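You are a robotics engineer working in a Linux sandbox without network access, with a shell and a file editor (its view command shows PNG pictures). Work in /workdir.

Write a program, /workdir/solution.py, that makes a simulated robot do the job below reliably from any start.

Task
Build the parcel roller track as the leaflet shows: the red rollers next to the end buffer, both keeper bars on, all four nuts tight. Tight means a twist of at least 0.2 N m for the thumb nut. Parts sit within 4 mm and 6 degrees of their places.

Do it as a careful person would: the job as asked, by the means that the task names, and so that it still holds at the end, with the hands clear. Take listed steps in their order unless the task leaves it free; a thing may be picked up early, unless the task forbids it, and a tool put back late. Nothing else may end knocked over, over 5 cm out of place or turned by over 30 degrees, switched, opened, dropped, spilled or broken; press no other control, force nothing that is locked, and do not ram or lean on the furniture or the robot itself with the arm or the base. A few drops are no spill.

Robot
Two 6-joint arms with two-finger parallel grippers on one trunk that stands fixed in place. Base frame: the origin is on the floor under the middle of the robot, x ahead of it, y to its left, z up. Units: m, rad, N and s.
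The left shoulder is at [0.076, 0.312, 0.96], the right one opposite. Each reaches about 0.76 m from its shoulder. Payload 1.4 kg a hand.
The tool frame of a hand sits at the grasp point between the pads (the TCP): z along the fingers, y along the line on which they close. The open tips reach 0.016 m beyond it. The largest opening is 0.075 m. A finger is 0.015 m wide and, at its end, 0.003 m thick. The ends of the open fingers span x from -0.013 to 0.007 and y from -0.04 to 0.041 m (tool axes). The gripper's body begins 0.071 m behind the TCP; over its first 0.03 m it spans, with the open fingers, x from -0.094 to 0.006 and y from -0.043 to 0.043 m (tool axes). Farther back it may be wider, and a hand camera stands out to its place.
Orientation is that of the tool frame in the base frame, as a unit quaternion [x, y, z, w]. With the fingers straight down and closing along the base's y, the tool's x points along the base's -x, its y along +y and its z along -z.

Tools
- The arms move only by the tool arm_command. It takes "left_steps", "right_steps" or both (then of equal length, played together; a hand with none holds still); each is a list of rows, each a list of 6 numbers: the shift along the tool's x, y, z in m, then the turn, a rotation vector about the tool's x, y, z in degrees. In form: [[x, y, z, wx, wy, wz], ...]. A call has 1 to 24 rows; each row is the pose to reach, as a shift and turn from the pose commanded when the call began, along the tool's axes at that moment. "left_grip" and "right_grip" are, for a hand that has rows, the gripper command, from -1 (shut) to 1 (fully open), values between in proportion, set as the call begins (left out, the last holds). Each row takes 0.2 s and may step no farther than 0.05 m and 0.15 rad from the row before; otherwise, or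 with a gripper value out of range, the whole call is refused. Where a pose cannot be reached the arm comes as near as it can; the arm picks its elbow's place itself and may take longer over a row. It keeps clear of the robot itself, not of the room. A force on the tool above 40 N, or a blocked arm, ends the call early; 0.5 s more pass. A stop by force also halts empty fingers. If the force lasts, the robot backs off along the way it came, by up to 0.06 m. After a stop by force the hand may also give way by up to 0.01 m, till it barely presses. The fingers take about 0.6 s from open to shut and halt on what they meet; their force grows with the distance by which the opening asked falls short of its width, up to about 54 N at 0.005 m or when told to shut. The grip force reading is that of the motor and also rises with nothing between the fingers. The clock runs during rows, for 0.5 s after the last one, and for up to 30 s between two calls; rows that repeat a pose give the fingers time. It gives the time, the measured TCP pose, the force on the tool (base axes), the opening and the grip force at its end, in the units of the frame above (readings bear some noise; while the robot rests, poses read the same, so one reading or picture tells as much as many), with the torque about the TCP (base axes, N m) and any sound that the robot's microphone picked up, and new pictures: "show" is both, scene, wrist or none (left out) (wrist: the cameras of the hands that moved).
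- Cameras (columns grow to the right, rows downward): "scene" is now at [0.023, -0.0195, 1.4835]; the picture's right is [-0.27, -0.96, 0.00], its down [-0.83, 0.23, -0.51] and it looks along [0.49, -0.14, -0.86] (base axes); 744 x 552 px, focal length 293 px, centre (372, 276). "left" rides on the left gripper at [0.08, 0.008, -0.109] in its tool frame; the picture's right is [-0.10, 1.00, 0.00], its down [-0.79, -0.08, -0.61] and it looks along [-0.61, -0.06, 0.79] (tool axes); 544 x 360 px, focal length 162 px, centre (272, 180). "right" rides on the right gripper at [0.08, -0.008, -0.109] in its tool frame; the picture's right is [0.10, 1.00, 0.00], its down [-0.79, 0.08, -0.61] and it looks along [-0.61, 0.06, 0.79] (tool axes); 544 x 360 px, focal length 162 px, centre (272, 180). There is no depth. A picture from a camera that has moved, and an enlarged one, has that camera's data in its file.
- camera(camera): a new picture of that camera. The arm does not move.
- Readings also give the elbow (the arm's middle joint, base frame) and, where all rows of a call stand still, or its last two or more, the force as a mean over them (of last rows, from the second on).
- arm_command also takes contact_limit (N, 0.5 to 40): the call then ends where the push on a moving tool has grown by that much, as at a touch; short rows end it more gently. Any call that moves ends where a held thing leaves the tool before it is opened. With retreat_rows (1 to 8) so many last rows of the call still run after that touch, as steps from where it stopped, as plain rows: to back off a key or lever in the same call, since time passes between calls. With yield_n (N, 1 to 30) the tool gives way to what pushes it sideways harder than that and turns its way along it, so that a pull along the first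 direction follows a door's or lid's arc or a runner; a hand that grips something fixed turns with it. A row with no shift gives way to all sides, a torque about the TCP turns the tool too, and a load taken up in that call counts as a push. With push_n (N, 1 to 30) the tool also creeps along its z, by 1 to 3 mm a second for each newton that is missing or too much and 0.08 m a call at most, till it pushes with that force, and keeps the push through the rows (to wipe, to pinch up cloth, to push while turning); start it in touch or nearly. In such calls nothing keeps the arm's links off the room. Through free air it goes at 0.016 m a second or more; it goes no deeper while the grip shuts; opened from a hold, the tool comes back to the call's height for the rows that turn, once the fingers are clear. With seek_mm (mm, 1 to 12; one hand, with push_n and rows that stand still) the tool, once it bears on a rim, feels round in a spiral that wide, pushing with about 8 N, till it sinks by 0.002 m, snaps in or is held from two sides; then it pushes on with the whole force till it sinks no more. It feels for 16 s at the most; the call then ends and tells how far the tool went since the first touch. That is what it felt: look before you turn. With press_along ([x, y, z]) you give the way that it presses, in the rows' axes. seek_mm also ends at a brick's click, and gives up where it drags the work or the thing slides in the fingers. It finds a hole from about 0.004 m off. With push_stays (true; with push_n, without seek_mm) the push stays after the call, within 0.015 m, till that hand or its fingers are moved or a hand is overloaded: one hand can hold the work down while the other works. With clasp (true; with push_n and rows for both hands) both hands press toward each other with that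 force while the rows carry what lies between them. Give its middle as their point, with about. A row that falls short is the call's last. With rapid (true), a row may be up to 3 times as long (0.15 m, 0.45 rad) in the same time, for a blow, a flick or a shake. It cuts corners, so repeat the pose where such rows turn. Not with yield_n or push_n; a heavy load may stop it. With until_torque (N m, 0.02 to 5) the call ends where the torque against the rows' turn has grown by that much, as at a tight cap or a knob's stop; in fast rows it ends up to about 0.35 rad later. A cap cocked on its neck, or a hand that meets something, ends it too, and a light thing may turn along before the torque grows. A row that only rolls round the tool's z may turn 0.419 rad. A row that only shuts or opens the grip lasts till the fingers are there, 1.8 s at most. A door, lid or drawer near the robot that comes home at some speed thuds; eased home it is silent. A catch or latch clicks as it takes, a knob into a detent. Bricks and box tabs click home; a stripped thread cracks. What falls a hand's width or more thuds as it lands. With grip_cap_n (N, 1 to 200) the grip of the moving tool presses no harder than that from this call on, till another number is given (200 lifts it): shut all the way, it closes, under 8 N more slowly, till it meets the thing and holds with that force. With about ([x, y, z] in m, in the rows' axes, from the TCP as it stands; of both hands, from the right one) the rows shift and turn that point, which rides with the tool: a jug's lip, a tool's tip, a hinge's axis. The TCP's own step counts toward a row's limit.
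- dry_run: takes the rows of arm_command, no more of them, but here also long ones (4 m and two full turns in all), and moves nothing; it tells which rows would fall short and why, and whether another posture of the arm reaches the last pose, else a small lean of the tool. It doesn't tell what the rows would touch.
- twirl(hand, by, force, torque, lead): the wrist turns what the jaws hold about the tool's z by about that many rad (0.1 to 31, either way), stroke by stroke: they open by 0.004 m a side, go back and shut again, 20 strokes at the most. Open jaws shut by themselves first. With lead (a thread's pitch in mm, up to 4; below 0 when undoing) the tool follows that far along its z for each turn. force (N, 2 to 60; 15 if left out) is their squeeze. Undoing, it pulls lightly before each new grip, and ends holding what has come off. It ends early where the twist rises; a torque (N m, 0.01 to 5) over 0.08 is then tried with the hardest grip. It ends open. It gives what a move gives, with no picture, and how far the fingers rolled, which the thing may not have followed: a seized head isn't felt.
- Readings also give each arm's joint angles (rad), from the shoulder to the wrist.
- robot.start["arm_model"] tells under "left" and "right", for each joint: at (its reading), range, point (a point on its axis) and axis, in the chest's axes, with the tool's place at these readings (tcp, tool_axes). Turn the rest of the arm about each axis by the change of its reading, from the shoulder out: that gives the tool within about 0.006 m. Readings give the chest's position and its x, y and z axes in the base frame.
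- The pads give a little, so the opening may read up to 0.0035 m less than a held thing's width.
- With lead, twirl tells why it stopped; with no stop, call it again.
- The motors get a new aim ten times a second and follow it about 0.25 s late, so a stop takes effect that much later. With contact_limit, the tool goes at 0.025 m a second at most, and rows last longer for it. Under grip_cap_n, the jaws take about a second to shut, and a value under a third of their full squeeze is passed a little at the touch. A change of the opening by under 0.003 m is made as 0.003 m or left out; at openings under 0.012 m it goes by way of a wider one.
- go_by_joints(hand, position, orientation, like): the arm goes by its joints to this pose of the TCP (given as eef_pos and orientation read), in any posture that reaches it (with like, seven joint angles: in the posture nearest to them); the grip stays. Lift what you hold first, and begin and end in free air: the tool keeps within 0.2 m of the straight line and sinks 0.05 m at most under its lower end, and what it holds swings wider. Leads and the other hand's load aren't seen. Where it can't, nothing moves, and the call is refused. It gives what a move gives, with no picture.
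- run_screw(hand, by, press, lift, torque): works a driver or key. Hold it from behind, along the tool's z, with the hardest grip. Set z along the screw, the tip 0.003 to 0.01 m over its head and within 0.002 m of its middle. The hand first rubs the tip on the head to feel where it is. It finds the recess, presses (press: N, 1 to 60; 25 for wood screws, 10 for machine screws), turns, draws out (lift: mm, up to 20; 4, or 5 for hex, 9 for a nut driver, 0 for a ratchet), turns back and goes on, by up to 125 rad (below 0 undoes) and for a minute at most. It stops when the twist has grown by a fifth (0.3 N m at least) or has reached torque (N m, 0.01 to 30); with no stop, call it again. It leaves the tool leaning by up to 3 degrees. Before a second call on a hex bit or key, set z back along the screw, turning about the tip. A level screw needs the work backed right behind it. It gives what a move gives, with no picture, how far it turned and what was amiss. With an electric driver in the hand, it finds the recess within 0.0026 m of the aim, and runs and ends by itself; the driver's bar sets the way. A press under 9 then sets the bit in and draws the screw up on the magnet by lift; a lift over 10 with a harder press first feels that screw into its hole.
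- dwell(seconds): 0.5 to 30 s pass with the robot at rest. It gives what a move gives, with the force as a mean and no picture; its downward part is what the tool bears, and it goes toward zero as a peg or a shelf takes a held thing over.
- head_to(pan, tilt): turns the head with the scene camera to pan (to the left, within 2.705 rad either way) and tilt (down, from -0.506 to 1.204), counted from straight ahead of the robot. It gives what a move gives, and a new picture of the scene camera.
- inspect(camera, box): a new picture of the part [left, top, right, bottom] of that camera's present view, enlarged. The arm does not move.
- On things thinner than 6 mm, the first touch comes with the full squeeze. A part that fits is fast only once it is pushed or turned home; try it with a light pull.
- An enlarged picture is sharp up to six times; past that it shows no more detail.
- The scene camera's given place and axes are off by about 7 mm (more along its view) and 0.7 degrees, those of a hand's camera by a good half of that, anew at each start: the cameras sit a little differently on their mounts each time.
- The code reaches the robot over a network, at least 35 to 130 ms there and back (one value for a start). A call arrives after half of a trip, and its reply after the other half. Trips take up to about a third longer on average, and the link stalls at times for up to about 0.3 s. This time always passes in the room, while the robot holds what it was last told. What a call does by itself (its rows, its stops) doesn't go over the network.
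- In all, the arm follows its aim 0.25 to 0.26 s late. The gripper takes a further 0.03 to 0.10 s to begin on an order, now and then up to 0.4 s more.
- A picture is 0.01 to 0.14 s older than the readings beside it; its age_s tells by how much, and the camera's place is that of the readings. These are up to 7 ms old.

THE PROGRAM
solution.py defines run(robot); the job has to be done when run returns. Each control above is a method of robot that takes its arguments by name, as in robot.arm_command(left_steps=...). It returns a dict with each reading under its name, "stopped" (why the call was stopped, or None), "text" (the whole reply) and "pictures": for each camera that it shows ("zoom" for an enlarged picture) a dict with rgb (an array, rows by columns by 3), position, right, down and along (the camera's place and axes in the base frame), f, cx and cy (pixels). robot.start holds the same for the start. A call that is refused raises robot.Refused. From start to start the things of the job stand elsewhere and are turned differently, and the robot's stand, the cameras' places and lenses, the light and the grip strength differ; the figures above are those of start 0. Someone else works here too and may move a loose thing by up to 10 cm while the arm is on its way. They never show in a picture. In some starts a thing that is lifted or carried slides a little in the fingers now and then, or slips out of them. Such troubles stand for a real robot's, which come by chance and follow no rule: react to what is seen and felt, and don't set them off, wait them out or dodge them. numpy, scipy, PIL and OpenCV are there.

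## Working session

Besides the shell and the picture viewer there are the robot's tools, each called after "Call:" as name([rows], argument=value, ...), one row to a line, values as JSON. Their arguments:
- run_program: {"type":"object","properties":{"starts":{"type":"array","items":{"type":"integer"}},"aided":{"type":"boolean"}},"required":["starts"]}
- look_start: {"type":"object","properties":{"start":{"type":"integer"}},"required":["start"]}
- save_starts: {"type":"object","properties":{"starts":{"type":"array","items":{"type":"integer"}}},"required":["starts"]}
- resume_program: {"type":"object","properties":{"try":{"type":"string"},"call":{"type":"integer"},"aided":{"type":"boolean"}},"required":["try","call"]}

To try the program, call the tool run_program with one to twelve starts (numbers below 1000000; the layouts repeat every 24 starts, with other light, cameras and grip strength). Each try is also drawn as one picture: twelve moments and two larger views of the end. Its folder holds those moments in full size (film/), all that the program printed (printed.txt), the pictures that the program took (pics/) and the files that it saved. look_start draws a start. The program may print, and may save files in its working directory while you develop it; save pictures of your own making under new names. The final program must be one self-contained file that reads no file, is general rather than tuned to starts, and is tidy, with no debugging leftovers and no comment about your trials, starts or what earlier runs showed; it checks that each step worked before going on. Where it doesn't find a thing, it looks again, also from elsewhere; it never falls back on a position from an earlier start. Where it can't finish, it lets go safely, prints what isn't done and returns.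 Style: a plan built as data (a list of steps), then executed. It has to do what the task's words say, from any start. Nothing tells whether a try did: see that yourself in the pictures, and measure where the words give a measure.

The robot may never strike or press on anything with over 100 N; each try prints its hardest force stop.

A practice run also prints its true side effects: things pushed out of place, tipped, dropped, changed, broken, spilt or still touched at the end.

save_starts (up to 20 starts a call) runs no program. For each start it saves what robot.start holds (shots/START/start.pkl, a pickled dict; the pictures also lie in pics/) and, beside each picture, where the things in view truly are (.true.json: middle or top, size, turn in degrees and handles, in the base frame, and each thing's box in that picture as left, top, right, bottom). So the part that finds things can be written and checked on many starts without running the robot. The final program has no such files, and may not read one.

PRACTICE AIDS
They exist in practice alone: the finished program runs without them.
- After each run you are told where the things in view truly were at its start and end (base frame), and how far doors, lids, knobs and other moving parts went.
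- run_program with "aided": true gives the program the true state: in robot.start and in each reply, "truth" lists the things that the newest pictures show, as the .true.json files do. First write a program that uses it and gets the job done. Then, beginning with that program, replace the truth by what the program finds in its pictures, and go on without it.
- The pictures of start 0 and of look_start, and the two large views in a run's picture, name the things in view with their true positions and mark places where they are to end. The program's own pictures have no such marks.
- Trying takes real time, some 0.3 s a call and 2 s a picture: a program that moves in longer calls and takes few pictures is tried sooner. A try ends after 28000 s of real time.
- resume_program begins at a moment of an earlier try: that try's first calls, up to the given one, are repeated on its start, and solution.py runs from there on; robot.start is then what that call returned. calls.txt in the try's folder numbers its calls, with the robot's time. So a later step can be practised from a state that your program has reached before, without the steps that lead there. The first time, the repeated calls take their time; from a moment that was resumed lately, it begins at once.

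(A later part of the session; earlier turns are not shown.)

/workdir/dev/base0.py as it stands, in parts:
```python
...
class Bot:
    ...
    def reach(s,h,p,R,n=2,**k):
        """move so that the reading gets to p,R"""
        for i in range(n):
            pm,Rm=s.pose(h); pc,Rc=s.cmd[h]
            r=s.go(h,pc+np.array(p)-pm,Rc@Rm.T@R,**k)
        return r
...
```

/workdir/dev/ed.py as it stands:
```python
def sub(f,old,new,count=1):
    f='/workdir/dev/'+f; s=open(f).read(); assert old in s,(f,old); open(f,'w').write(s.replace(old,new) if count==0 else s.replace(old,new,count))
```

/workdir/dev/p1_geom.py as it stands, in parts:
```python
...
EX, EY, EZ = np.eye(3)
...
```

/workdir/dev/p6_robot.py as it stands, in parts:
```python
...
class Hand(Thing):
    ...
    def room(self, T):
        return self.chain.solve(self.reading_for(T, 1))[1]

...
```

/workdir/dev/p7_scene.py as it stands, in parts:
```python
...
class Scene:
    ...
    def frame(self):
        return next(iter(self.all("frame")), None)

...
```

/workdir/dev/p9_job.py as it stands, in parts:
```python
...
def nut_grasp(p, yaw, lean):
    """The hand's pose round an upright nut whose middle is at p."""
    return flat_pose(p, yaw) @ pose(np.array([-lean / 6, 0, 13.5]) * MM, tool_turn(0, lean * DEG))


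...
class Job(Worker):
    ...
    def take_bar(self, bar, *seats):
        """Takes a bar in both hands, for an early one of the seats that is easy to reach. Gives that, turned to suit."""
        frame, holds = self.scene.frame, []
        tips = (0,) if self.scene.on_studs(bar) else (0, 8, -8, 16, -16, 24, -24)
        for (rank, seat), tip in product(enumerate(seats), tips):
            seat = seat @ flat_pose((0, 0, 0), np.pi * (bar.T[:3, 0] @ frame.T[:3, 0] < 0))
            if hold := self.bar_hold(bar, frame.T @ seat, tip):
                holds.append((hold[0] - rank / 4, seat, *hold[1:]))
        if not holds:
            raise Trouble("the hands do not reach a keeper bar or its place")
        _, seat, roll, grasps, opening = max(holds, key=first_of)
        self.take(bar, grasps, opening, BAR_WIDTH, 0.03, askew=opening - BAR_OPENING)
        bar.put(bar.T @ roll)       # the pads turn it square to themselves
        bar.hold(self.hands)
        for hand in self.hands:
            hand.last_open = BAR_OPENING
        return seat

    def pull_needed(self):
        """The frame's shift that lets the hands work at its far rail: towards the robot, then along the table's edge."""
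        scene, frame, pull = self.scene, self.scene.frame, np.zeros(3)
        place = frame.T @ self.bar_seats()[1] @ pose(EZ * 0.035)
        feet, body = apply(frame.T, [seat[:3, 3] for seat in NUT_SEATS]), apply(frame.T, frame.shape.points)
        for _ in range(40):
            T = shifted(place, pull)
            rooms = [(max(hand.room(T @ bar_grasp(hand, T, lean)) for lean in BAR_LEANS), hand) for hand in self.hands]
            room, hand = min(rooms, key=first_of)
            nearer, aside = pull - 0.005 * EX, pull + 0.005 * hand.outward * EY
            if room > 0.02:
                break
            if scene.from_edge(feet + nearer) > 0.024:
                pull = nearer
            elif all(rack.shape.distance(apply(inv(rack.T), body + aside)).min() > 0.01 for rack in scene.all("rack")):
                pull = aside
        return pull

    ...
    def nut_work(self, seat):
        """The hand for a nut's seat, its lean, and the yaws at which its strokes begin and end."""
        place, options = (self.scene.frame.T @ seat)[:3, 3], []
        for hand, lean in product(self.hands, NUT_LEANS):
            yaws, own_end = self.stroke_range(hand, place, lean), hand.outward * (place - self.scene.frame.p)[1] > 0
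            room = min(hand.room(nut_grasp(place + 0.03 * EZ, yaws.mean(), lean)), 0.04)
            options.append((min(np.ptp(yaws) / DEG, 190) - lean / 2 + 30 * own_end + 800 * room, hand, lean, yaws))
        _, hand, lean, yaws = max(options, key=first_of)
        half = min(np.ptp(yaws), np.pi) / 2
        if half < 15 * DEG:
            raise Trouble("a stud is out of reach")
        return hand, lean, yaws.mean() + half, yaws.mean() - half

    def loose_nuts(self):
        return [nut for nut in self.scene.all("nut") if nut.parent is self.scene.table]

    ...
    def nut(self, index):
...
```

```bash
cd /workdir/dev && export OMP_NUM_THREADS=1 OPENBLAS_NUM_THREADS=1; pkill -f sim.py; cat > e_tmp.py <<'E'
from ed import sub
f='p9_job.py'
sub(f,'''"""Takes a bar in both hands, for an early one of the seats that is easy to reach. Gives that, turned to suit."""''','''"""Takes a bar in both hands, for the easiest of the seats. Gives that seat, turned as the bar lies."""''')
sub(f,'''"""The frame's shift that lets the hands work at its far rail: towards the robot, then along the table's edge."""''','''"""The shift that brings the frame's far rail within reach: towards the robot, then along the table's edge."""''')
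sub(f,"feet + nearer) > 0.024","feet + nearer) > 0.022")
sub(f,'''        """The hand for a nut's seat, its lean, and the yaws at which its strokes begin and end."""
        place, options = (self.scene.frame.T @ seat)[:3, 3], []
''','''        """The hand for a nut's seat, its lean, and the yaws at which its strokes begin and end."""
        def room_at(p):
            return hand.room(nut_grasp(p, np.arctan2(*(p - hand.chain.base)[1::-1]), lean))

        place, options = (self.scene.frame.T @ seat)[:3, 3], []
''')
sub(f,'''            room = min(hand.room(nut_grasp(place + 0.03 * EZ, yaws.mean(), lean)), 0.04)
''','''            room = min(room_at(place + 0.03 * EZ), 0.04)
            room += np.clip(max((room_at(nut.p) for nut in self.loose_nuts()), default=0), 0, 0.02)
''')
E
python3 e_tmp.py; awk 'length>120 {print FILENAME": "FNR": "$0}' p[0-9a]_*.py; (ERR=1 python3 sim.py "range(2400,2424)" > /tmp/simA.txt 2>&1 &) ; ERR=1 MOVE=1 timeout 560 python3 sim.py "range(2424,2448)" > /tmp/simB.txt 2>&1; cat /tmp/simA.txt /tmp/simB.txt | cut -c1-300
```

```text
2400 0.544 -0.114 rollers 10 bar 0:-20,0:0 bar 8:0,-8:0 pull -60,0 bar 0:-20,0:-20 bar 0:-35,0:-20 n l10/180 n r10/180 n l35/135 n r20/180 buffer -32:-0 | 20s tight:  
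2401 0.533 -0.044 rollers 10 bar 0:0,0:0 n bar 0:-20,0:0 pull -55,0 bar 0:-20,0:-20 bar 0:-35,0:-20 n l10/180 n r10/180 n l35/155 n r20/180 buffer -32:-20 | 17s tight:  
2402 0.523 -0.052 rollers 10 bar 0:0,0:0 bar -0:-35,0:-10 pull -40,0 bar 0:-20,0:-20 bar 0:-35,0:-25 n l10/180 n r10/180 n l35/155 n r20/175 buffer 36:-0 | 16s tight: thumb3=13 thumb4=13 end b=13 
2403 0.547 -0.108 rollers 10 bar 0:-20,0:0 bar 0:0,0:0 pull -65,0 bar 0:-20,0:-20 bar 0:-35,0:-20 n l10/180 n r10/180 n l35/140 n r20/180 buffer -32:-20 | 17s tight:  
2404 0.542 -0.133 rollers 10 bar 0:-35,0:0 n bar 0:-35,0:-25 pull -70,0 bar 0:-20,0:-20 bar 0:-35,0:-20 n l10/180 n r10/180 n l35/140 n r10/180 buffer -28:0 | 20s tight:  
2405 0.535 -0.104 rollers 10 bar 0:0,0:0 pull -55,0 bar 0:-20,0:-20 bar 0:-35,0:0 n l10/180 n r10/180 n l30/135 n r20/180 buffer 20:0 | 17s tight:  
2406 0.544 -0.057 rollers 10 bar 0:0,0:0 bar 0:0,0:-25 pull -60,0 bar 0:-20,0:-20 bar 0:-30,0:-25 n l10/180 n r10/180 n l30/155 n r20/170 buffer 40:-0 | 19s tight:  
2407 0.543 -0.117 rollers 10 bar 0:-20,0:0 n bar 0:0,0:0 pull -65,0 bar 0:-20,0:-20 bar 0:-35,0:-20 n l10/180 n r10/180 n l30/135 n r10/180 buffer 36:0 | 20s tight:  
2408 0.525 -0.169 rollers 9 bar 0:0,0:0 pull -50,0 bar 0:-20,0:-20 bar 0:-35,0:0 n l10/180 n r10/180 n l35/130 n r20/180 buffer -20:-0 | 14s tight:  
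2409 0.544 -0.197 rollers 10 bar 0:-35,0:0 n bar 0:-20,0:0 pull -95,0 bar 0:-20,0:-20 bar 0:-35,0:0 n l10/180 n r10/180 n l35/115 n r10/180 buffer 32:0 | 22s tight:  
2410 0.539 0.003 rollers 10 bar 0:0,0:0 bar 0:0,0:-25 pull -60,0 bar 0:-20,0:-20 bar 0:-35,0:-35 n l10/180 n r10/180 n l10/180 n r35/150 buffer -36:0 | 20s tight: thumb3=13 thumb4=13 
2411 0.590 -0.051 rollers 10 bar 0:-35,0:-35 n n bar 8:-10,-8:0 pull -110,0 bar 0:-20,0:-20 bar 0:-35,0:-20 n l10/180 n r10/180 n l35/150 n r20/180 buffer -48:-0 | 21s tight: end b=12 
2412 0.531 -0.113 rollers 10 bar 0:-20,0:0 n n bar 0:0,0:0 pull -60,0 bar 0:-20,0:-20 bar 0:-35,0:-20 n l10/180 n r10/180 n l35/135 n r10/180 buffer -28:-0 | 17s tight:  
2413 0.528 -0.105 rollers 10 bar 0:0,0:0 pull -50,0 bar 0:-20,0:-20 bar 0:-35,0:0 n l10/180 n r10/180 n l30/145 n r20/180 buffer 36:-0 | 14s tight:  
2414 0.550 -0.159 rollers 10 bar 0:-35,0:0 n bar 8:-10,-8:0 pull -75,0 bar 0:-20,0:-20 bar 0:-35,0:-20 n l10/180 n r10/180 n l35/120 n r20/180 buffer 32:-20 | 21s tight:  
2415 0.531 -0.116 rollers 10 n bar 0:0,0:0 pull -60,0 bar 0:-20,0:-20 bar 0:-35,0:0 n l10/180 n r10/180 n l35/135 n r20/180 buffer -28:-20 | 17s tight:  
2416 0.588 -0.209 rollers 10 bar -0:-35,0:0 n n bar 8:-35,-8:0 pull -125,45 bar 0:-35,0:-20 bar 0:-35,0:-20 n l10/180 n r10/180 n l35/125 n r10/180 buffer 44:-20 | 29s tight: thumb4=9 
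2417 0.539 -0.213 rollers 10 bar 0:-35,0:0 n bar 8:-35,-8:0 pull -85,0 bar 0:-20,0:-10 bar -0:-35,0:-10 n l10/180 n r10/180 n l35/115 n r20/180 buffer -36:-0 | 23s tight:  
2418 0.525 -0.051 rollers 10 bar 0:0,0:0 bar 0:0,0:-10 pull -50,0 bar 0:-20,0:-20 bar 0:-35,0:-10 n l10/180 n r10/180 n l30/145 n r20/180 buffer -48:-10 | 18s tight:  
2419 0.534 -0.114 rollers 10 bar 8:0,-8:-10 pull -60,0 bar 0:-20,0:-20 bar 0:-35,0:0 n l10/180 n r10/180 n l35/135 n r20/180 buffer 36:0 | 18s tight:  
2420 0.551 -0.106 rollers 10 n bar 0:-35,0:0 bar 8:0,-8:-10 pull -75,0 bar 0:-20,0:-20 bar 0:-35,0:-20 n l10/180 n r10/180 n l35/135 n r20/180 buffer 32:0 | 21s tight:  
2421 0.527 -0.111 rollers 10 bar 0:-20,0:0 bar 0:0,0:0 pull -60,0 bar 0:-20,0:-20 bar 0:-35,0:-20 n l10/180 n r10/180 n l35/135 n r20/180 buffer 36:-10 | 20s tight:  
2422 0.520 -0.206 rollers 9 bar 0:-35,0:0 bar 8:-10,-8:0 pull -65,0 bar 0:-20,0:-20 bar 0:-35,0:-20 n l10/180 n r10/180 n l35/120 n r10/180 buffer 24:0 | 15s tight:  
2423 0.533 -0.116 rollers 10 bar 0:-20,0:0 n bar 0:0,0:-10 pull -60,0 bar 0:-20,0:-20 bar 0:-35,0:-20 n l10/180 n r10/180 n l35/135 n r20/180 buffer -24:-20 | 17s tight:  
2424 0.544 -0.114 rollers 10 shove(0.44,-0.48) bar 0:-20,0:0 bar 8:0,-8:0 pull -65,0 bar 0:-20,0:-20 bar 0:-35,0:-20 n l10/180 n r10/180 n l35/135 n r20/180 buffer -32:-0 | 20s tight:  
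2425 0.533 -0.044 rollers 10 bar 0:0,0:0 bar 0:-20,0:0 pull -45,0 bar 0:-20,0:-20 bar 0:-35,0:-30 shove(0.34,0.17) n l10/180 n r10/180 n l30/155 n r20/155 buffer -32:-20 | 16s tight:  
2426 0.523 -0.052 rollers 10 bar 0:0,0:0 bar -0:-35,0:-10 pull -40,0 bar 0:-20,0:-20 bar 0:-35,0:-25 shove(0.32,-0.35) n l10/180 n r10/180 n l30/145 n r10/180 buffer 36:-0 | 16s tight:  
2427 0.547 -0.108 rollers 10 shove(0.34,-0.51) bar 0:-20,0:0 bar 0:0,0:0 pull -70,0 bar 0:-20,0:-20 bar 0:-35,0:-20 n l10/180 n r10/180 n l35/140 n r20/180 buffer -36:-20 | 17s tight:  
2428 0.542 -0.133 rollers 10 bar 0:-35,0:0 n bar 0:-35,0:-25 pull -65,0 bar 0:-20,0:-20 bar 0:-35,0:-20 shove(0.50,0.12) n l10/180 n r10/180 n l35/130 n r20/180 buffer -28:0 | 20s tight:  
2429 0.535 -0.104 rollers 10 bar 0:0,0:0 pull -55,0 bar 0:-20,0:-20 bar 0:-35,0:0 shove(0.40,0.16) n l10/180 n r10/180 n l30/135 n r20/180 buffer -28:-0 | 16s tight:  
2430 0.544 -0.057 rollers 10 shove(0.41,0.18) bar 0:0,0:0 n bar 0:0,0:-25 pull -55,0 bar 0:-20,0:-20 bar 0:-35,0:-35 n l10/180 n r10/180 n l30/145 n r10/180 buffer 40:-0 | 20s tight:  
2431 0.543 -0.117 rollers 10 bar 0:-20,0:0 n bar 0:0,0:0 pull -70,0 bar 0:-20,0:-20 bar 0:-35,0:-20 shove(0.43,-0.45) n l10/180 n r10/180 n l35/140 n r20/180 buffer 44:-0 | 22s tight:  
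2432 0.525 -0.169 rollers 9 bar 0:-10,0:0 pull -60,0 bar 0:-20,0:-20 bar 0:-35,0:0 shove(0.42,-0.55) n l10/180 n r10/180 n l35/125 n r20/180 buffer -24:-0 | 14s tight:  
2433 0.544 -0.197 rollers 10 shove(0.39,0.04) n bar 0:-35,0:0 n bar 0:-20,0:0 pull -85,0 bar 0:-20,0:-20 bar 0:-35,0:-20 n l10/180 n r10/180 n l35/115 n r10/180 buffer 32:0 | 23s tight:  
2434 0.539 0.003 rollers 10 bar 0:0,0:0 bar 0:0,0:-25 pull -50,0 bar 0:-20,0:-20 bar 0:-20,0:-35 shove(0.46,-0.33) n l10/180 n r10/180 n l20/180 n r35/155 buffer -32:-0 | 20s tight:  
2435 0.590 -0.051 rollers 10 bar 0:-35,0:-35 n n bar 8:-10,-8:0 pull -110,0 bar 0:-20,0:-20 bar 0:-35,0:-30 shove(0.40,-0.39) n l10/180 n r10/180 n l35/155 n r20/180 buffer -48:-0 | 21s tight:  
2436 0.531 -0.113 rollers 10 shove(0.38,0.22) bar 0:0,0:0 n bar 0:0,0:0 pull -50,0 bar 0:-20,0:-20 bar 0:-35,0:0 n l10/180 n r10/180 n l30/135 n r20/180 buffer -28:-0 | 16s tight: end b=9 
2437 0.528 -0.105 rollers 10 n bar 0:0,0:0 pull -60,0 bar 0:-20,0:-20 bar 0:-35,0:0 shove(0.35,-0.33) n l10/180 n r10/180 n l35/135 n r10/180 buffer 32:-0 | 14s tight:  
2438 0.550 -0.159 rollers 10 bar 0:-35,0:0 n bar 8:-10,-8:0 pull -80,0 bar 0:-20,0:-20 bar 0:-35,0:-20 shove(0.44,0.08) n l10/180 n r10/180 n l35/125 n r20/180 buffer 32:-20 | 23s tight:  
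2439 0.531 -0.116 rollers 10 shove(0.46,0.17) n bar 0:0,0:0 pull -60,0 bar 0:-20,0:-20 bar 0:-35,0:0 n l10/180 n r10/180 n l35/145 n r20/180 buffer -28:-20 | 17s tight:  
2440 0.588 -0.209 rollers 9 bar -0:-35,0:0 n n bar 8:-35,-8:0 pull -125,55 bar 0:-35,0:-20 bar 0:-35,0:-20 shove(0.40,0.17) n l10/180 n r10/180 n l35/125 n r20/180 buffer 48:-20 | 24s tight: red r=2 steel5=6 
2441 0.539 -0.213 rollers 10 bar 0:-35,0:0 n bar 8:-35,-8:0 pull -80,0 bar 0:-20,0:-20 bar 0:-35,0:-20 shove(0.33,-0.54) n l10/180 n r10/180 n l35/115 n r10/180 buffer -32:0 | 24s tight:  
2442 0.525 -0.051 rollers 10 shove(0.38,0.28) bar 0:0,0:0 bar 0:0,0:-10 pull -40,0 bar 0:-20,0:-20 bar 0:-35,0:-30 n l10/180 n r10/180 n l35/160 n r20/160 buffer -44:-20 | 19s tight:  
2443 0.534 -0.114 rollers 10 bar 0:-20,0:0 n bar 8:0,-8:-10 pull -65,0 bar 0:-20,0:-20 bar -0:-30,0:-20 shove(0.39,-0.35) n l10/180 n r10/180 n l35/145 n r20/180 buffer 36:0 | 22s tight: end b=10 
2444 0.551 -0.106 rollers 9 n bar 0:-35,0:0 bar 8:0,-8:-10 pull -75,0 bar 0:-20,0:-20 bar 0:-35,0:-20 shove(0.44,-0.50) n l10/180 n r10/180 n l30/135 n r20/180 buffer 28:0 | 18s tight: red r=9 thumb3=13 thumb4=13 
2445 0.527 -0.111 rollers 10 shove(0.40,-0.35) bar 0:-20,0:0 n bar 0:0,0:0 pull -55,0 bar 0:-20,0:-20 bar 0:-35,0:-20 n l10/180 n r10/180 n l35/140 n r20/180 buffer 36:-10 | 21s tight:  
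2446 0.520 -0.206 rollers 9 bar 0:-35,0:0 bar 8:-10,-8:0 pull -70,0 bar 0:-20,0:-20 bar 0:-35,0:-20 shove(0.37,-0.45) n l10/180 n r10/180 n l35/120 n r10/180 buffer 24:0 | 15s tight:  
2447 0.533 -0.116 rollers 10 bar 0:-20,0:0 n bar 0:0,0:-10 pull -65,0 bar 0:-20,0:-20 bar 0:-35,0:-20 shove(0.33,-0.40) n l10/180 n r10/180 n l35/135 n r10/180 buffer -24:-20 | 17s tight:  
```

```bash
cd /workdir/dev; ls; cat mk.sh; wc -l p*.py; awk 'length>120' p*.py | head; ls /workdir; ls /workdir/tries | tail -20
```

```text
an1.pkl
an1.py
an2.py
base0.py
builds
cal1.py
cal2.pkl
cal2.py
cal3.py
cal4.pkl
cal4.py
col.py
colours.pkl
crop.py
dry.py
e0.py
e1.py
e10.py
e11.py
e12.py
e13.py
e14.py
e15.py
e16.py
e17.py
e18.py
e19.py
e2.py
e20.py
e21.py
e3.py
e4.py
e5.py
e6.py
e7.py
e8.py
e9.py
e_tmp.py
ed.py
kin0.py
lib.py
looks.py
looks_all.pkl
mk.sh
models0.py
mont.py
old
p1_geom.py
p2_shape.py
p3_parts.py
p4_see.py
p5_arm.py
p6_robot.py
p7_scene.py
p8_moves.py
p9_job.py
pa_run.py
reg.py
replay.py
rp.py
sim.py
states
t_a.py
t_att.py
t_b.py
t_buf.py
t_c.py
t_cal.py
t_cal2.py
t_cal3.py
t_d.py
t_e.py
t_edge.py
t_f.py
t_fall.py
t_fr.py
t_g.py
t_h.py
t_i.py
t_j.py
t_k.py
t_kal.py
t_kal2.py
t_l.py
t_lash.py
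t_lash2.py
t_lash3.py
t_lash4.py
t_m.py
t_n.py
t_o.py
t_p.py
t_plan.py
t_q.py
t_r.py
t_rob.py
t_rob2.py
t_survey.py
t_tmp.py
t_w24.py
t_x.py
t_y.py
t_z.py
tr.sh
worlds.pkl
worlds24.pkl
x0.py
x1.py
#!/bin/bash
# mk.sh [experiment.py [state.pkl]]: builds ../solution.py
cd /workdir/dev
if [ -n "$1" ]; then cat p[0-9a]_*.py x0.py $1 > ../solution.py; else cat p[0-9a]_*.py > ../solution.py; fi
if [ -n "$2" ]; then python3 -c "
import base64,zlib
print('RESUME=%r'%base64.b64encode(zlib.compress(open('$2','rb').read())).decode())" >> ../solution.py; fi
python3 -c "import ast;ast.parse(open('/workdir/solution.py').read())"
mkdir -p builds; cp ../solution.py builds/after_$(ls ../runs | cut -c1-3 | sort | tail -1).py
    82 p1_geom.py
   160 p2_shape.py
   112 p3_parts.py
   265 p4_see.py
    60 p5_arm.py
   179 p6_robot.py
   477 p7_scene.py
   287 p8_moves.py
   573 p9_job.py
    48 pa_run.py
  2243 total
dev
pics
runs
shots
solution.py
start0ls: cannot access '/workdir/tries': No such file or directory
```

```bash
cd /workdir/dev; cat p9_job.py pa_run.py
```

```text
# ---------------------------------------------------------------- the steps of the job

ROLLER_WIDTH, ROLLER_OPENING = 0.0282, 0.039
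AXLE_WIDTH, AXLE_OPENING = 0.008, 0.017
BAR_WIDTH, BAR_OPENING = 0.016, 0.027
NUT_WIDTH, NUT_OPENING = 0.0266, 0.04
BUFFER_WIDTH, BUFFER_OPENING = 0.022, 0.04
PITCH = 0.001
TWIST = 0.42        # N m beyond the arm's own friction: twice what the leaflet asks
BAR_LEANS, AWKWARD_BAR_LEANS = (0, 10, 20, 25, 30, 35), (40, 45)
BAR_RESTS = ((0, 25), (30, 25), (30, 33), (60, 33), (60, 40), (90, 40))     # on the rollers, in mm from the middle
NUT_LEANS, NUT_YAWS = (10, 20, 30, 35), np.arange(-135, 136, 15) * DEG
TURNING_LEANS = np.linspace(-38, 38, 11) * DEG
BUFFER_GRIPS = list(product((0, 10, -10, 20, -20), (0, -15, 15)))       # the hand's lean, and mm along the buffer
AWKWARD_BUFFER_GRIPS = list(product((0, 10, -10, 20, -20, 30, -30, 40, -40, 50), (0, -15, 15, -30, 30)))
BUFFER_SEATS = [BUFFER_SEAT @ flat_pose((0, 0, 0), yaw) for yaw in (0, np.pi)]
LOOKOUTS = ((0.4, 0.48, 0), (0.54, 0.25, -90), (0.48, 0.3, 90))     # x, y and yaw; mirrored for the right hand


def bar_grasp(hand, T, lean):
    """The grasp by the hole on the hand's side of a bar that lies at T, with the camera beyond the bar's end."""
    end = hand.outward * np.sign(T[1, 0])
    return pose(np.array([end * (BAR_HOLE + lean / 8), 0, 12]) * MM, tool_turn(np.pi * (end > 0), lean * DEG))


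def nut_grasp(p, yaw, lean):
    """The hand's pose round an upright nut whose middle is at p."""
    return flat_pose(p, yaw) @ pose(np.array([-lean / 6, 0, 13.5]) * MM, tool_turn(0, lean * DEG))


def buffer_grasp(side, tip, lean, along):
    """A grasp across the buffer's thickness with the fingers tipped towards its +x, and the opening that it needs."""
    if tip < 0:
        G, opening = buffer_grasp(side, -tip, lean, along)
        return flat_pose((0, 0, 0), np.pi) @ G, opening
    tilt, gap_mm = turn(-EY * tip * DEG), 9
    cos, _, sin = across = tilt @ EX
    R = tilt @ tool_turn(side * np.pi / 2, lean * DEG)
    lowest = -20 + (gap_mm + 3) * sin + 6 * abs(np.sin(lean * DEG))
    near_tip = np.array([-11, along, max(lowest, 25 - (30 + 22 * sin) / cos)])
    width = ((11, 0, 25) - near_tip) @ across
    return pose((near_tip + across * width / 2 - 16 * R[:, 2]) * MM, R), (width + 2 * gap_mm) * MM


def one_of(parts, name):
    if not parts:
        raise Trouble(f"no loose {name} is in sight")
    return parts[0]


def standing_out(part, seat):
    """How far the part's highest corner is above where it is with the part in its seat."""
    corners = np.array(list(product(*zip(part.shape.low, part.shape.high))))
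    return apply(part.local, corners)[:, 2].max() - apply(seat, corners)[:, 2].max()


class Job(Worker):
    """The steps. Each starts from what the scene shows, so it can be tried again, and does nothing if it is done."""

    def __init__(self, robot):
        super().__init__(robot)
        self.tight = set()

    def survey(self):
        """Surveys the table, and seeks what is missing with the hands' cameras. What has moved may have fallen."""
        scene = self.scene
        known = [(part.kind, part.p) for part in scene.parts if not part.fallen]
        self.stand_clear()
        scene.survey()
        for (x, y, yaw), hand in product(LOOKOUTS, self.hands):
            T = pose((x, y * hand.outward, scene.table.p[2] + 0.14), tool_turn(yaw * hand.outward * DEG))
            if scene.missing() and hand.room(T) > 0.01:
                self.travel({hand: T})
                scene.find_missing(scene.look([hand])[0], list(scene.parts))
        for part in self.loose_nuts() + scene.all(*ROLLERS):
            if known and all(kind != part.kind or length(part.p - p) > 0.008 for kind, p in known):
                part.put(part.T, scene.table)
                part.seat, part.fallen = None, True

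    def examine(self, part):
        """Has a close look at how a part lies. Tells whether it is there at all."""
        sighting = Thing(part.kind, part.T)
        view = self.nut_hold(self.hands, NUT_LEANS, [Thing(part.kind, self.lifted(part.T))])
        if view:
            _, hand, _, T = view
            self.travel({hand: T}, opening=NUT_OPENING)
            self.scene.look([hand], part if part.kind == "nut" else None, [part])
            if part.share < 0.5:
                self.scene.remove(part)
                self.scene.mistaken.append(sighting)
                return False
            self.scene.sort_in(part)
        return True

    def find_parts(self):
        """Finds all parts, and stands fallen nuts upright again."""
        self.scene.mistaken = []
        for _ in range(8):
            self.survey()
            if all(self.examine(part) for part in self.scene.all("nut", *ROLLERS) if part.fallen):
                nut = next((nut for nut in self.loose_nuts() if nut.fallen), None)
                if not nut:
                    return
                self.turn_over(nut)
        raise Trouble("a fallen part cannot be made out or stood upright")

    def check(self):
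        self.find_parts()
        scene = self.scene
        kinds = ["steel"] * 6 + ["red"] * 2 + ["bar"] * 2 + ["nut"] * 4 + ["buffer"]
        parts = [scene.at(scene.frame, seat) for seat in ROLLER_SEATS + BAR_SEATS + NUT_SEATS + [BUFFER_SEAT]]
        wrong = [kind for kind, part in zip(kinds, parts) if not part or part.kind != kind]
        if wrong:
            raise Trouble(f"not seen in place: {', '.join(wrong)}")

    def roller_move(self, hand, roller, holder, seat, start=None):
        """The easiest way for a hand to move a roller into a seat: (ease, grasp, seat as turned for it), or None."""
        start = roller.T if start is None else start
        toward = np.sign(start[:3, 1] @ (hand.chain.base - start[:3, 3]))
        target = holder.T @ seat
        if np.sign(target[:3, 1] @ (hand.chain.base - target[:3, 3])) != toward:
            target = target @ flat_pose((0, 0, 0), np.pi)
        best, heights = None, (6, 11, 15) if roller.seat is None else (6, 9)
        for height, offset, lean in product(heights, (0, 15, 30, 45), (20, 10, 0, 30, 37, 45)):
            ease = -abs(lean - 15) / 25 - offset / 20 - (height - 6) / 4
            if best and ease <= best[0]:
                continue
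            G = pose(np.array([0, toward * offset, height]) * MM, tool_turn(-toward * np.pi / 2, lean * DEG))
            pick = self.easiest_spin(hand, start, G, roller)
            place = pick and self.easiest_spin(hand, target, G, roller)
            if place and (not best or ease + pick[0] + place[0] > best[0]):
                best = ease + pick[0] + place[0], pick[1] @ G, inv(holder.T) @ target @ place[1] @ inv(pick[1])
        return best

    def easiest_spin(self, hand, T, G, roller):
        """A roller may be held from any side: the easiest turn of the grasp G about its axis."""
        best = None
        for angle in sorted(range(-30, 31, 5), key=abs):
            if not best or -abs(angle) / 15 > best[0]:
                spin = pose(R=turn(EY * angle * DEG))
                ease = self.ease(hand, T @ spin @ G, ROLLER_OPENING, [roller])
                if ease is not None and (not best or ease - abs(angle) / 15 > best[0]):
                    best = ease - abs(angle) / 15, spin
        return best

    def carry_roller(self, hand, roller, holder, seat, move):
        _, grasp, turned_seat = move
        self.take(roller, {hand: grasp}, ROLLER_OPENING, ROLLER_WIDTH, 0.035)
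        self.set_down(roller, holder, turned_seat)
        roller.local = roller.seat = seat
        self.see([hand], roller)

    def drag_clear(self, roller):
        """Drags a fallen roller by its axle to where there is more room round it, and rather towards the arm."""
        holds, way = [], unit(roller.T[:3, 1] * (1, 1, 0))
        for hand, end, flip, lean in product(self.hands, (-1, 1), (-1, 1), (0, 15, 30)):
            camera_side = flip * end * way
            tips = apply(roller.T, EY * end * 0.078) - 0.006 * EZ
            T = pose(tips, tool_turn(np.arctan2(*-camera_side[1::-1]), flip * lean * DEG)) @ pose(-0.016 * EZ)
            ease = self.ease(hand, T, AXLE_OPENING)
            if ease is not None:
                holds.append((ease - lean / 30, hand, T))
        if holds:
            _, hand, T = max(holds, key=first_of)
            spine = apply(roller.T, np.outer(np.linspace(-0.055, 0.055, 9), EY))
            others = [part for part in self.scene.parts if part is not roller]

            def merit(shift):
                room = min(part.shape.distance(apply(inv(part.T), spine + shift)).min() for part in others)
                return min(room, 0.028) - 0.05 * length(roller.p + shift - hand.chain.base)

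            shifts = [turn(EZ * k * np.pi / 4) @ EX * far for k in range(8) for far in (0.008, 0.016, 0.024)]
            shift = max(shifts, key=merit)
            self.take(roller, {hand: inv(roller.T) @ T}, AXLE_OPENING, AXLE_WIDTH, 0.035)
            self.settle({hand: shifted(hand.T, shift)}, doubt(2, 2))
            self.let_go(roller, self.scene.table)
            roller.fallen = True

    def deliver(self, rollers, holder, seat):
        """Brings one of the rollers into a seat, by way of a free slot of the frame if one hand cannot do it."""
        scene = self.scene
        for group in rollers:
            options = [(move, hand, roller) for roller in group for hand in self.hands
                       if (move := self.roller_move(hand, roller, holder, seat))]
            if options:
                move, hand, roller = max(options, key=lambda option: option[0][0])
                return self.carry_roller(hand, roller, holder, seat, move)
        options, stops = [], ROLLER_SEATS if holder is scene.frame else ROLLER_SEATS[:6]
        for roller in [roller for group in rollers for roller in group]:
            for stop in (stop for stop in stops if stop is not seat and not scene.at(scene.frame, stop)):
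                for first, second in (self.hands, self.hands[::-1]):
                    there = self.roller_move(first, roller, scene.frame, stop)
                    onward = there and self.roller_move(second, roller, holder, seat, scene.frame.T @ stop)
                    if onward:
                        options.append((there[0] + onward[0], first, roller, stop, there))
        if not options:
            if roller.seat is None:
                self.drag_clear(roller)
            raise Trouble("no hand reaches both a roller and its slot")
        _, hand, roller, stop, move = max(options, key=first_of)
        self.carry_roller(hand, roller, scene.frame, stop, move)
        self.deliver([[roller]], holder, seat)

    def spare(self, kind):
        """The rollers of a kind to choose from: any that lie astray, or those at the buffer's end and the others."""
        frame = self.scene.frame
        placed = [self.scene.at(frame, seat) for seat in (ROLLER_SEATS[6:] if kind == "red" else ROLLER_SEATS[:6])]
        loose = [roller for roller in self.scene.all(kind) if roller not in placed]
        astray = [roller for roller in loose if roller.parent.kind != "rack"]
        if astray or not loose:
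            return [[one_of(astray, kind + " roller")]]
        return [[roller for roller in loose if ((inv(frame.T) @ roller.T)[0, 3] > 0) == end] for end in (True, False)]

    def roller(self, kind, slot):
        frame, seat = self.scene.frame, ROLLER_SEATS[slot]
        if not self.scene.at(frame, seat):
            self.deliver(self.spare(kind), frame, seat)

    def gather_reds(self):
        """Moves the red rollers to the rack at the buffer's end, while there are slots free to hand them over in."""
        scene = self.scene
        rack = max(scene.all("rack"), key=lambda rack: (inv(scene.frame.T) @ rack.T)[0, 3])
        reds = [roller for roller in scene.all("red") if roller.parent is not rack]
        for roller, seat in zip(reds, [seat for seat in RACK_SEATS if not scene.at(rack, seat)]):
            self.deliver([[roller]], rack, seat)

    def bar_seats(self):
        """The seats of the bars: on the near rail and on the far one."""
        return sorted(BAR_SEATS, key=lambda seat: (self.scene.frame.T @ seat)[0, 3])

    def loose_bars(self):
        """The bars that are not on their studs: a fallen one first, then by their nearness, one on the rollers last."""
        frame = self.scene.frame
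        loose = [bar for bar in self.scene.all("bar") if not self.scene.on_studs(bar)]
        return sorted(loose, key=lambda bar: (not bar.fallen, bar.parent is frame, length(bar.p - frame.p)))

    def bar_hold(self, bar, place, tip):
        """The easiest hold by a bar's holes, with the hands tipped about its length, that also serves at the place.

        Gives (ease, the tip as a pose, grasps, opening), or None.
        """
        roll = pose(R=turn(EX * tip * DEG))
        opening = BAR_OPENING + BAR_WIDTH * abs(np.sin(tip * DEG))
        total, grasps = -abs(tip) / 4, {}
        for hand in self.hands:
            options = []
            for lean in BAR_LEANS + AWKWARD_BAR_LEANS:
                G = bar_grasp(hand, bar.T, lean)
                eases = [self.ease(hand, bar.T @ roll @ G, opening, [bar]),
                         self.ease(hand, place @ G, BAR_OPENING, [bar])]
                if None not in eases:
                    options.append((sum(eases) - abs(lean - 20) / 30 - max(0, lean - BAR_LEANS[-1]) / 2, roll @ G))
            if not options:
                return None
            ease, grasps[hand] = max(options, key=first_of)
            total += ease
        return total, roll, grasps, opening

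    def take_bar(self, bar, *seats):
        """Takes a bar in both hands, for the easiest of the seats. Gives that seat, turned as the bar lies."""
        frame, holds = self.scene.frame, []
        tips = (0,) if self.scene.on_studs(bar) else (0, 8, -8, 16, -16, 24, -24)
        for (rank, seat), tip in product(enumerate(seats), tips):
            seat = seat @ flat_pose((0, 0, 0), np.pi * (bar.T[:3, 0] @ frame.T[:3, 0] < 0))
            if hold := self.bar_hold(bar, frame.T @ seat, tip):
                holds.append((hold[0] - rank / 4, seat, *hold[1:]))
        if not holds:
            raise Trouble("the hands do not reach a keeper bar or its place")
        _, seat, roll, grasps, opening = max(holds, key=first_of)
        self.take(bar, grasps, opening, BAR_WIDTH, 0.03, askew=opening - BAR_OPENING)
        bar.put(bar.T @ roll)       # the pads turn it square to themselves
        bar.hold(self.hands)
        for hand in self.hands:
            hand.last_open = BAR_OPENING
        return seat

    def pull_needed(self):
        """The shift that brings the frame's far rail within reach: towards the robot, then along the table's edge."""
        scene, frame, pull = self.scene, self.scene.frame, np.zeros(3)
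        place = frame.T @ self.bar_seats()[1] @ pose(EZ * 0.035)
        feet, body = apply(frame.T, [seat[:3, 3] for seat in NUT_SEATS]), apply(frame.T, frame.shape.points)
< truncated lines 284-322 >
...   if bar and bar.seat is not None:
            return
        if bar:
            seat = self.take_bar(bar, seat)
            bar.origin = None
        else:
            bar = one_of(self.loose_bars(), "keeper bar")
            seat = self.take_bar(bar, seat)
            self.onto_pins(bar, seat, (STUD_TOP - RAIL_TOP) * MM)
        self.slide_down(bar, seat)
        self.let_go(bar, frame, seat)
        self.see(self.hands, bar)
        if standing_out(bar, seat) > 2.5 * MM:
            raise Trouble("a keeper bar is not down on its rail")
        bar.seat = seat

    def pull_frame(self):
        """Draws the frame nearer by the bar on its near studs, until the far studs are within reach."""
        frame, pull = self.scene.frame, self.pull_needed()
        if length(pull) > 0.006 and not self.scene.at(frame, self.bar_seats()[1]):
            bar = self.scene.at(frame, self.bar_seats()[0])
            seat = self.take_bar(bar, self.bar_seats()[0])
            goals, bar.origin = self.goals(bar, frame, seat, 0.0), None
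            for _ in range(25):
                gone = [(hand.p - T[:3, 3]) @ unit(pull) for hand, T in goals.items()]
                if min(gone) > length(pull) - 0.001:
                    break
                shift = unit(pull) * min(np.mean(gone) + 0.015, length(pull) + 0.003)
                self.step_to({hand: shifted(T, shift) for hand, T in goals.items()}, speed=0.04)
            self.body.move({hand: [hand.read] for hand in self.hands}, speed=0.05)
            bar.follow()
            moved = bar.T @ inv(seat)
            frame.put(flat_pose([*moved[:2, 3], frame.p[2]], yaw_of(moved)))
            self.let_go(bar, frame, seat)
            bar.seat = seat
            self.see(self.hands, frame, bar)

    @staticmethod
    def stroke_range(hand, place, lean):
        """The longest run of yaws in which a hand can work at a nut's place: its lowest and its highest."""
        yaws = np.arange(-150, 151, 5) * DEG
        ok = [min(hand.room(nut_grasp(place + EZ * rise, yaw, lean)) for rise in (0, 0.03)) > 0.014 for yaw in yaws]
        runs = np.flatnonzero(np.diff(np.r_[0, ok, 0])).reshape(-1, 2)
        return yaws[max(runs, key=np.ptp) - (0, 1)] if len(runs) else np.zeros(2)

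    def nut_work(self, seat):
        """The hand for a nut's seat, its lean, and the yaws at which its strokes begin and end."""
        def room_at(p):
            return hand.room(nut_grasp(p, np.arctan2(*(p - hand.chain.base)[1::-1]), lean))

        place, options = (self.scene.frame.T @ seat)[:3, 3], []
        for hand, lean in product(self.hands, NUT_LEANS):
            yaws, own_end = self.stroke_range(hand, place, lean), hand.outward * (place - self.scene.frame.p)[1] > 0
            room = min(room_at(place + 0.03 * EZ), 0.04)
            room += np.clip(max((room_at(nut.p) for nut in self.loose_nuts()), default=0), 0, 0.02)
            options.append((min(np.ptp(yaws) / DEG, 190) - lean / 2 + 30 * own_end + 800 * room, hand, lean, yaws))
        _, hand, lean, yaws = max(options, key=first_of)
        half = min(np.ptp(yaws), np.pi) / 2
        if half < 15 * DEG:
            raise Trouble("a stud is out of reach")
        return hand, lean, yaws.mean() + half, yaws.mean() - half

    def loose_nuts(self):
        return [nut for nut in self.scene.all("nut") if nut.parent is self.scene.table]

    def nut_hold(self, hands, leans, nuts):
        """The easiest way to take one of the upright nuts: (ease, hand, nut, the hand's pose), or None."""
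        options = []
        for hand, nut, lean, yaw in product(hands, nuts, leans, NUT_YAWS):
            T = nut_grasp(nut.p, yaw, lean)
            ease = self.ease(hand, T, NUT_OPENING, [nut])
            if ease is not None:
                options.append((ease - abs(yaw) / 2 - 5 * length(nut.p - hand.chain.base), hand, nut, T))
        return max(options, key=first_of, default=None)

    def take_nut(self, hold):
        if not hold:
            raise Trouble("no hand reaches a nut")
        _, hand, nut, T = hold
        self.take(nut, {hand: inv(nut.T) @ T}, NUT_OPENING, NUT_WIDTH, 0.03)
        return nut

    def move_nut(self, nuts, allowed):
        """Stands one of the nuts on the nearest free spot that is allowed."""
        nut = self.take_nut(self.nut_hold(self.hands, (0, *NUT_LEANS), nuts))
        hands = list(nut.grips)
        self.set_down(nut, self.scene.table, self.free_place(nut, allowed))
        self.see(hands, nut)

    def move_nuts_aside(self, berth):
        """Moves the nuts that stand too near to something; berth tells how far a point is from that."""
        for nut in self.loose_nuts():
            if berth(nut.p) < 0.032:
                self.move_nut([nut], lambda spot: berth(spot) > 0.045)

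    def fetch_nut(self, hand, lean):
        """Takes a nut with that lean of the hand. If none stands where it can, one is moved there first."""
        def handy(spot):
            eases = (self.ease(hand, nut_grasp(spot + 0.009 * EZ, yaw, lean), NUT_OPENING) for yaw in NUT_YAWS)
            return any(ease is not None and ease > -1.5 for ease in eases)

        nuts = self.loose_nuts()
        if one_of(nuts, "thumb nut") and not self.nut_hold([hand], [lean], nuts):
            self.move_nut(nuts, handy)
        return self.take_nut(self.nut_hold([hand], [lean], nuts))

    def turn_over(self, nut):
        """Takes a fallen nut across its axis and sets it down on the table, as nearly upright as the hand can lean."""
        heading = np.arctan2(nut.T[1, 2], nut.T[0, 2])
        yaws = NUT_YAWS if abs(nut.T[2, 2]) > 0.97 else (wrap(heading), wrap(heading + np.pi))
        options = []
        for hand, yaw, lean in product(self.hands, yaws, TURNING_LEANS):
            T = pose(nut.p, tool_turn(yaw, lean)) @ pose(-0.013 * EZ)
            ease = self.ease(hand, T, NUT_OPENING, [nut])
            if ease is not None:
                ends = [tool_turn(np.copysign(np.pi / 2, yaw), end) @ (inv(T) @ nut.T)[:3, :3] for end in TURNING_LEANS]
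                R = max(ends, key=lambda end: end[2, 2])
                options.append((ease - np.arccos(min(R[2, 2], 1)) / (8 * DEG) - abs(lean), hand, nut, T, R))
        *hold, R = max(options, key=first_of, default=[None])
        self.take_nut(hold)
        place = self.free_place(nut, lambda spot: self.scene.room_at(spot[None])[0] > 0.05, R)
        self.set_down(nut, self.scene.table, place)
        nut.fallen = True

    def nut(self, index):
        frame, seat = self.scene.frame, NUT_SEATS[index]
        nut = self.scene.at(frame, seat)
        if nut and index in self.tight:
            return
        self.tight.discard(index)
        hand, lean, begin, end = self.nut_work(seat)
        if nut:
            self.travel({hand: nut_grasp(nut.p + 0.03 * EZ, (begin + end) / 2, lean)}, opening=NUT_OPENING)
        else:
            nut = self.fetch_nut(hand, lean)
            spin = (begin + end) / 2 - yaw_of(frame.T @ seat @ nut.grips[hand] @ pose(R=DOWN))
            self.onto_pins(nut, seat @ flat_pose((0, 0, 0), spin), (STUD_TOP - RAIL_TOP - 16) * MM)
            self.let_go(nut, frame, back=0.002)
            nut.local, nut.seat = shifted(seat, EZ * (nut.local - seat)[2, 3]), seat
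        self.screw_down(hand, nut, seat, lean, begin, end)
        self.tight.add(index)
        self.withdraw([hand], 0.035)

    def screw_down(self, hand, nut, seat, lean, begin, end):
        """Turns a nut, half a stroke and then stroke by stroke, until it sits on the bar and stands a firm twist."""
        def yaw():
            return yaw_of(hand.T @ pose(R=DOWN))

        def arc(last, rise):
            angles = np.linspace(yaw(), last, int(abs(last - yaw()) / 0.27) + 2)[1:]
            return [hand.reading_for(nut_grasp(nut.p + rise * EZ, angle, lean)) for angle in angles]

        def height():
            return (nut.local - seat)[2, 3]

        free, turned, snug = [0.1], 0.0, False
        for stroke in range(80):
            if stroke < 2 or stroke % 4 == 0 or snug:
                self.see([hand], nut, zoom_on=nut if snug else None)
            first = begin if stroke else (begin + end) / 2
            self.settle({hand: nut_grasp(nut.p, first, lean)}, doubt((2.5, 2.5, 1.5), 2), 3)
            start = hand.aim
            self.grip([hand], 0)
            if abs(hand.opening - NUT_WIDTH) > 0.004:
                raise Trouble("the fingers did not shut on the nut")
            tight = snug and self.twist(hand, nut, np.median(free) + TWIST)
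            snug = not tight and bool(self.body.move({hand: arc(end, -0.001)}, until_torque=0.2))
            free += [] if snug else [hand.torque[2]]
            self.grip([hand], NUT_OPENING)
            if tight:
                return
            turned += first - yaw()
            sunk = np.clip(PITCH * (first - yaw()) / (2 * np.pi), 0, max(height(), 0))
            nut.local = shifted(nut.local, -sunk * EZ)
            if turned > 2 * np.pi * 10:
                break
            if stroke < 1:
                self.see([hand], nut)
            way_back = arc(begin, 0.002)
            self.body.move({hand: way_back[:-1] + [shifted(start, -sunk * EZ)] if stroke else way_back})
        raise Trouble("a nut does not get tight")

    def twist(self, hand, nut, torque):
        """Turns a nut on in small steps. Tells whether the twist reached that torque."""
        for _ in range(7):
            centre = apply(hand.aim @ inv(hand.T), nut.p)
            self.body.play({hand: [pose(centre, turn(-EZ * 5 * DEG)) @ pose(-centre) @ hand.aim]})
            if hand.torque[2] > torque:
                return True
        return False

    def buffer_hold(self, buffer, to_seat):
        """The easiest way to take the standing buffer: (ease, hand, grasp, opening, tip), or None."""
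        best, grips = None, BUFFER_GRIPS if to_seat else AWKWARD_BUFFER_GRIPS
        for tip, (lean, along), side, hand in product(range(0, 60, 4), grips, (-1, 1), self.hands):
            base = -tip / 8 - abs(lean) / 12 - abs(along) / 25
            if best and base <= best[0]:
                continue
            tip *= np.sign(buffer.T[:3, 0] @ (buffer.p - hand.chain.base))
            G, opening = buffer_grasp(side, tip, lean, along)
            T, upright = buffer.T @ G, pose(R=turn(EY * tip * DEG)) @ G
            ease = self.ease(hand, T, opening, [buffer])
            way_in = (shifted(T, back * way_out(T)) for back in (0.012, 0.025, 0.037, 0.05))
            if ease is None or any(self.ease(hand, step, opening, [buffer]) is None for step in way_in):
                continue
            if to_seat:
                ends = [self.ease(hand, self.scene.frame.T @ seat @ upright, BUFFER_OPENING, [buffer])
                        for seat in BUFFER_SEATS]
                ease += max((end for end in ends if end is not None), default=-np.inf)
            if base + ease > (best[0] if best else -np.inf):
                best = base + ease, hand, G, opening, tip
        return best

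    def take_buffer(self, buffer, hold):
        """Takes the buffer, with the fingers tipped as far as the reach needs. The pads turn it to their plane."""
        if not hold:
            raise Trouble("no hand reaches the end buffer")
        _, hand, G, opening, tip = hold
        self.take(buffer, {hand: G}, opening, BUFFER_WIDTH, 0.05, askew=opening - BUFFER_OPENING)
        way = np.sign(tip) or 1
        rest = way * np.clip((hand.opening + 0.001 - BUFFER_WIDTH) / 0.02, 0, abs(tip) * DEG)
        edge, across = np.array([11 * way, 0, 25]) * MM, way * turn(-EY * tip * DEG) @ EX
        onto_pad = across * (hand.opening / 2 - across @ (edge - buffer.grips[hand][:3, 3]))
        buffer.put(buffer.T @ pose(edge + onto_pad, turn(EY * (rest - tip * DEG))) @ pose(-edge))
        buffer.hold([hand])
        hand.last_open = BUFFER_OPENING
        self.withdraw([hand], 0.05)
        self.see([hand], buffer, zoom_on=buffer)
        return hand

    def fetch_buffer(self, buffer):
        """Takes the buffer in a grip that suits its pins. If it stands too far off for that, brings it nearer first."""
        hold = self.buffer_hold(buffer, to_seat=True)
        if not hold:
            hand = self.take_buffer(buffer, self.buffer_hold(buffer, to_seat=False))
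            base = self.nearest_hand((self.scene.frame.T @ BUFFER_SEAT)[:3, 3]).chain.base
            place = self.free_place(buffer, lambda spot: length((spot - base)[:2]) < 0.48)
            self.set_down(buffer, self.scene.table, place)
            self.see([hand], buffer)
            hold = self.buffer_hold(buffer, to_seat=True)
        return self.take_buffer(buffer, hold)

    def buffer(self):
        frame = self.scene.frame
        if not self.scene.at(frame, BUFFER_SEAT):
            buffer = one_of(self.scene.all("buffer"), "end buffer")
            hand = self.fetch_buffer(buffer)
            seat = max(BUFFER_SEATS, key=lambda seat: hand.room(frame.T @ seat @ buffer.grips[hand]))
            self.onto_pins(buffer, seat, (PIN_TOP - TIE_TOP) * MM)
            self.slide_down(buffer, seat)
            self.let_go(buffer, frame, seat, 0.045)
            self.see([hand], buffer, zoom_on=buffer)


# ---------------------------------------------------------------- the plan

PLAN = [
    ("find the parts", Job.find_parts),
    ("steel roller into slot 6", Job.roller, "steel", 5),
    ("red rollers to the buffer's end", Job.gather_reds),
    *[(f"steel roller into slot {slot + 1}", Job.roller, "steel", slot) for slot in (3, 4, 2, 1, 0)],
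    *[(f"red roller into slot {slot + 1}", Job.roller, "red", slot) for slot in (6, 7)],
    ("clear the table before the frame", Job.clear_front),
    ("near keeper bar", Job.bar, "near"),
    ("draw the frame within reach", Job.pull_frame),
    ("far keeper bar", Job.bar, "far"),
    *[(f"thumb nut {index + 1} on and tight", Job.nut, index) for index in range(4)],
    ("end buffer", Job.buffer),
    ("check the track", Job.check),
]
GIVING_UP = [("let go", Job.free_hands), ("take the hands clear", Job.stand_clear)]
TRIES = 6


def carry_out(job, name, step, *arguments, tries=TRIES):
    """Tries a step, after any trouble again with free hands and a new survey. Tells whether it is done."""
    for attempt in range(tries):
        try:
            if attempt:
                job.free_hands()
                job.find_parts()
            step(job, *arguments)
            return True
        except Exception as trouble:        # also a refused call, or a picture that a fit cannot work with
            print(f"{name}: {trouble}")
    return False


def work(job):
    for number, entry in enumerate(PLAN):
        if not carry_out(job, *entry):
            for last in GIVING_UP:
                carry_out(job, *last, tries=1)
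            print("Not done:", "; ".join(name for name, *_ in PLAN[number:]))
            return
    print("The track is built.")


def run(robot):
    work(Job(robot))
```

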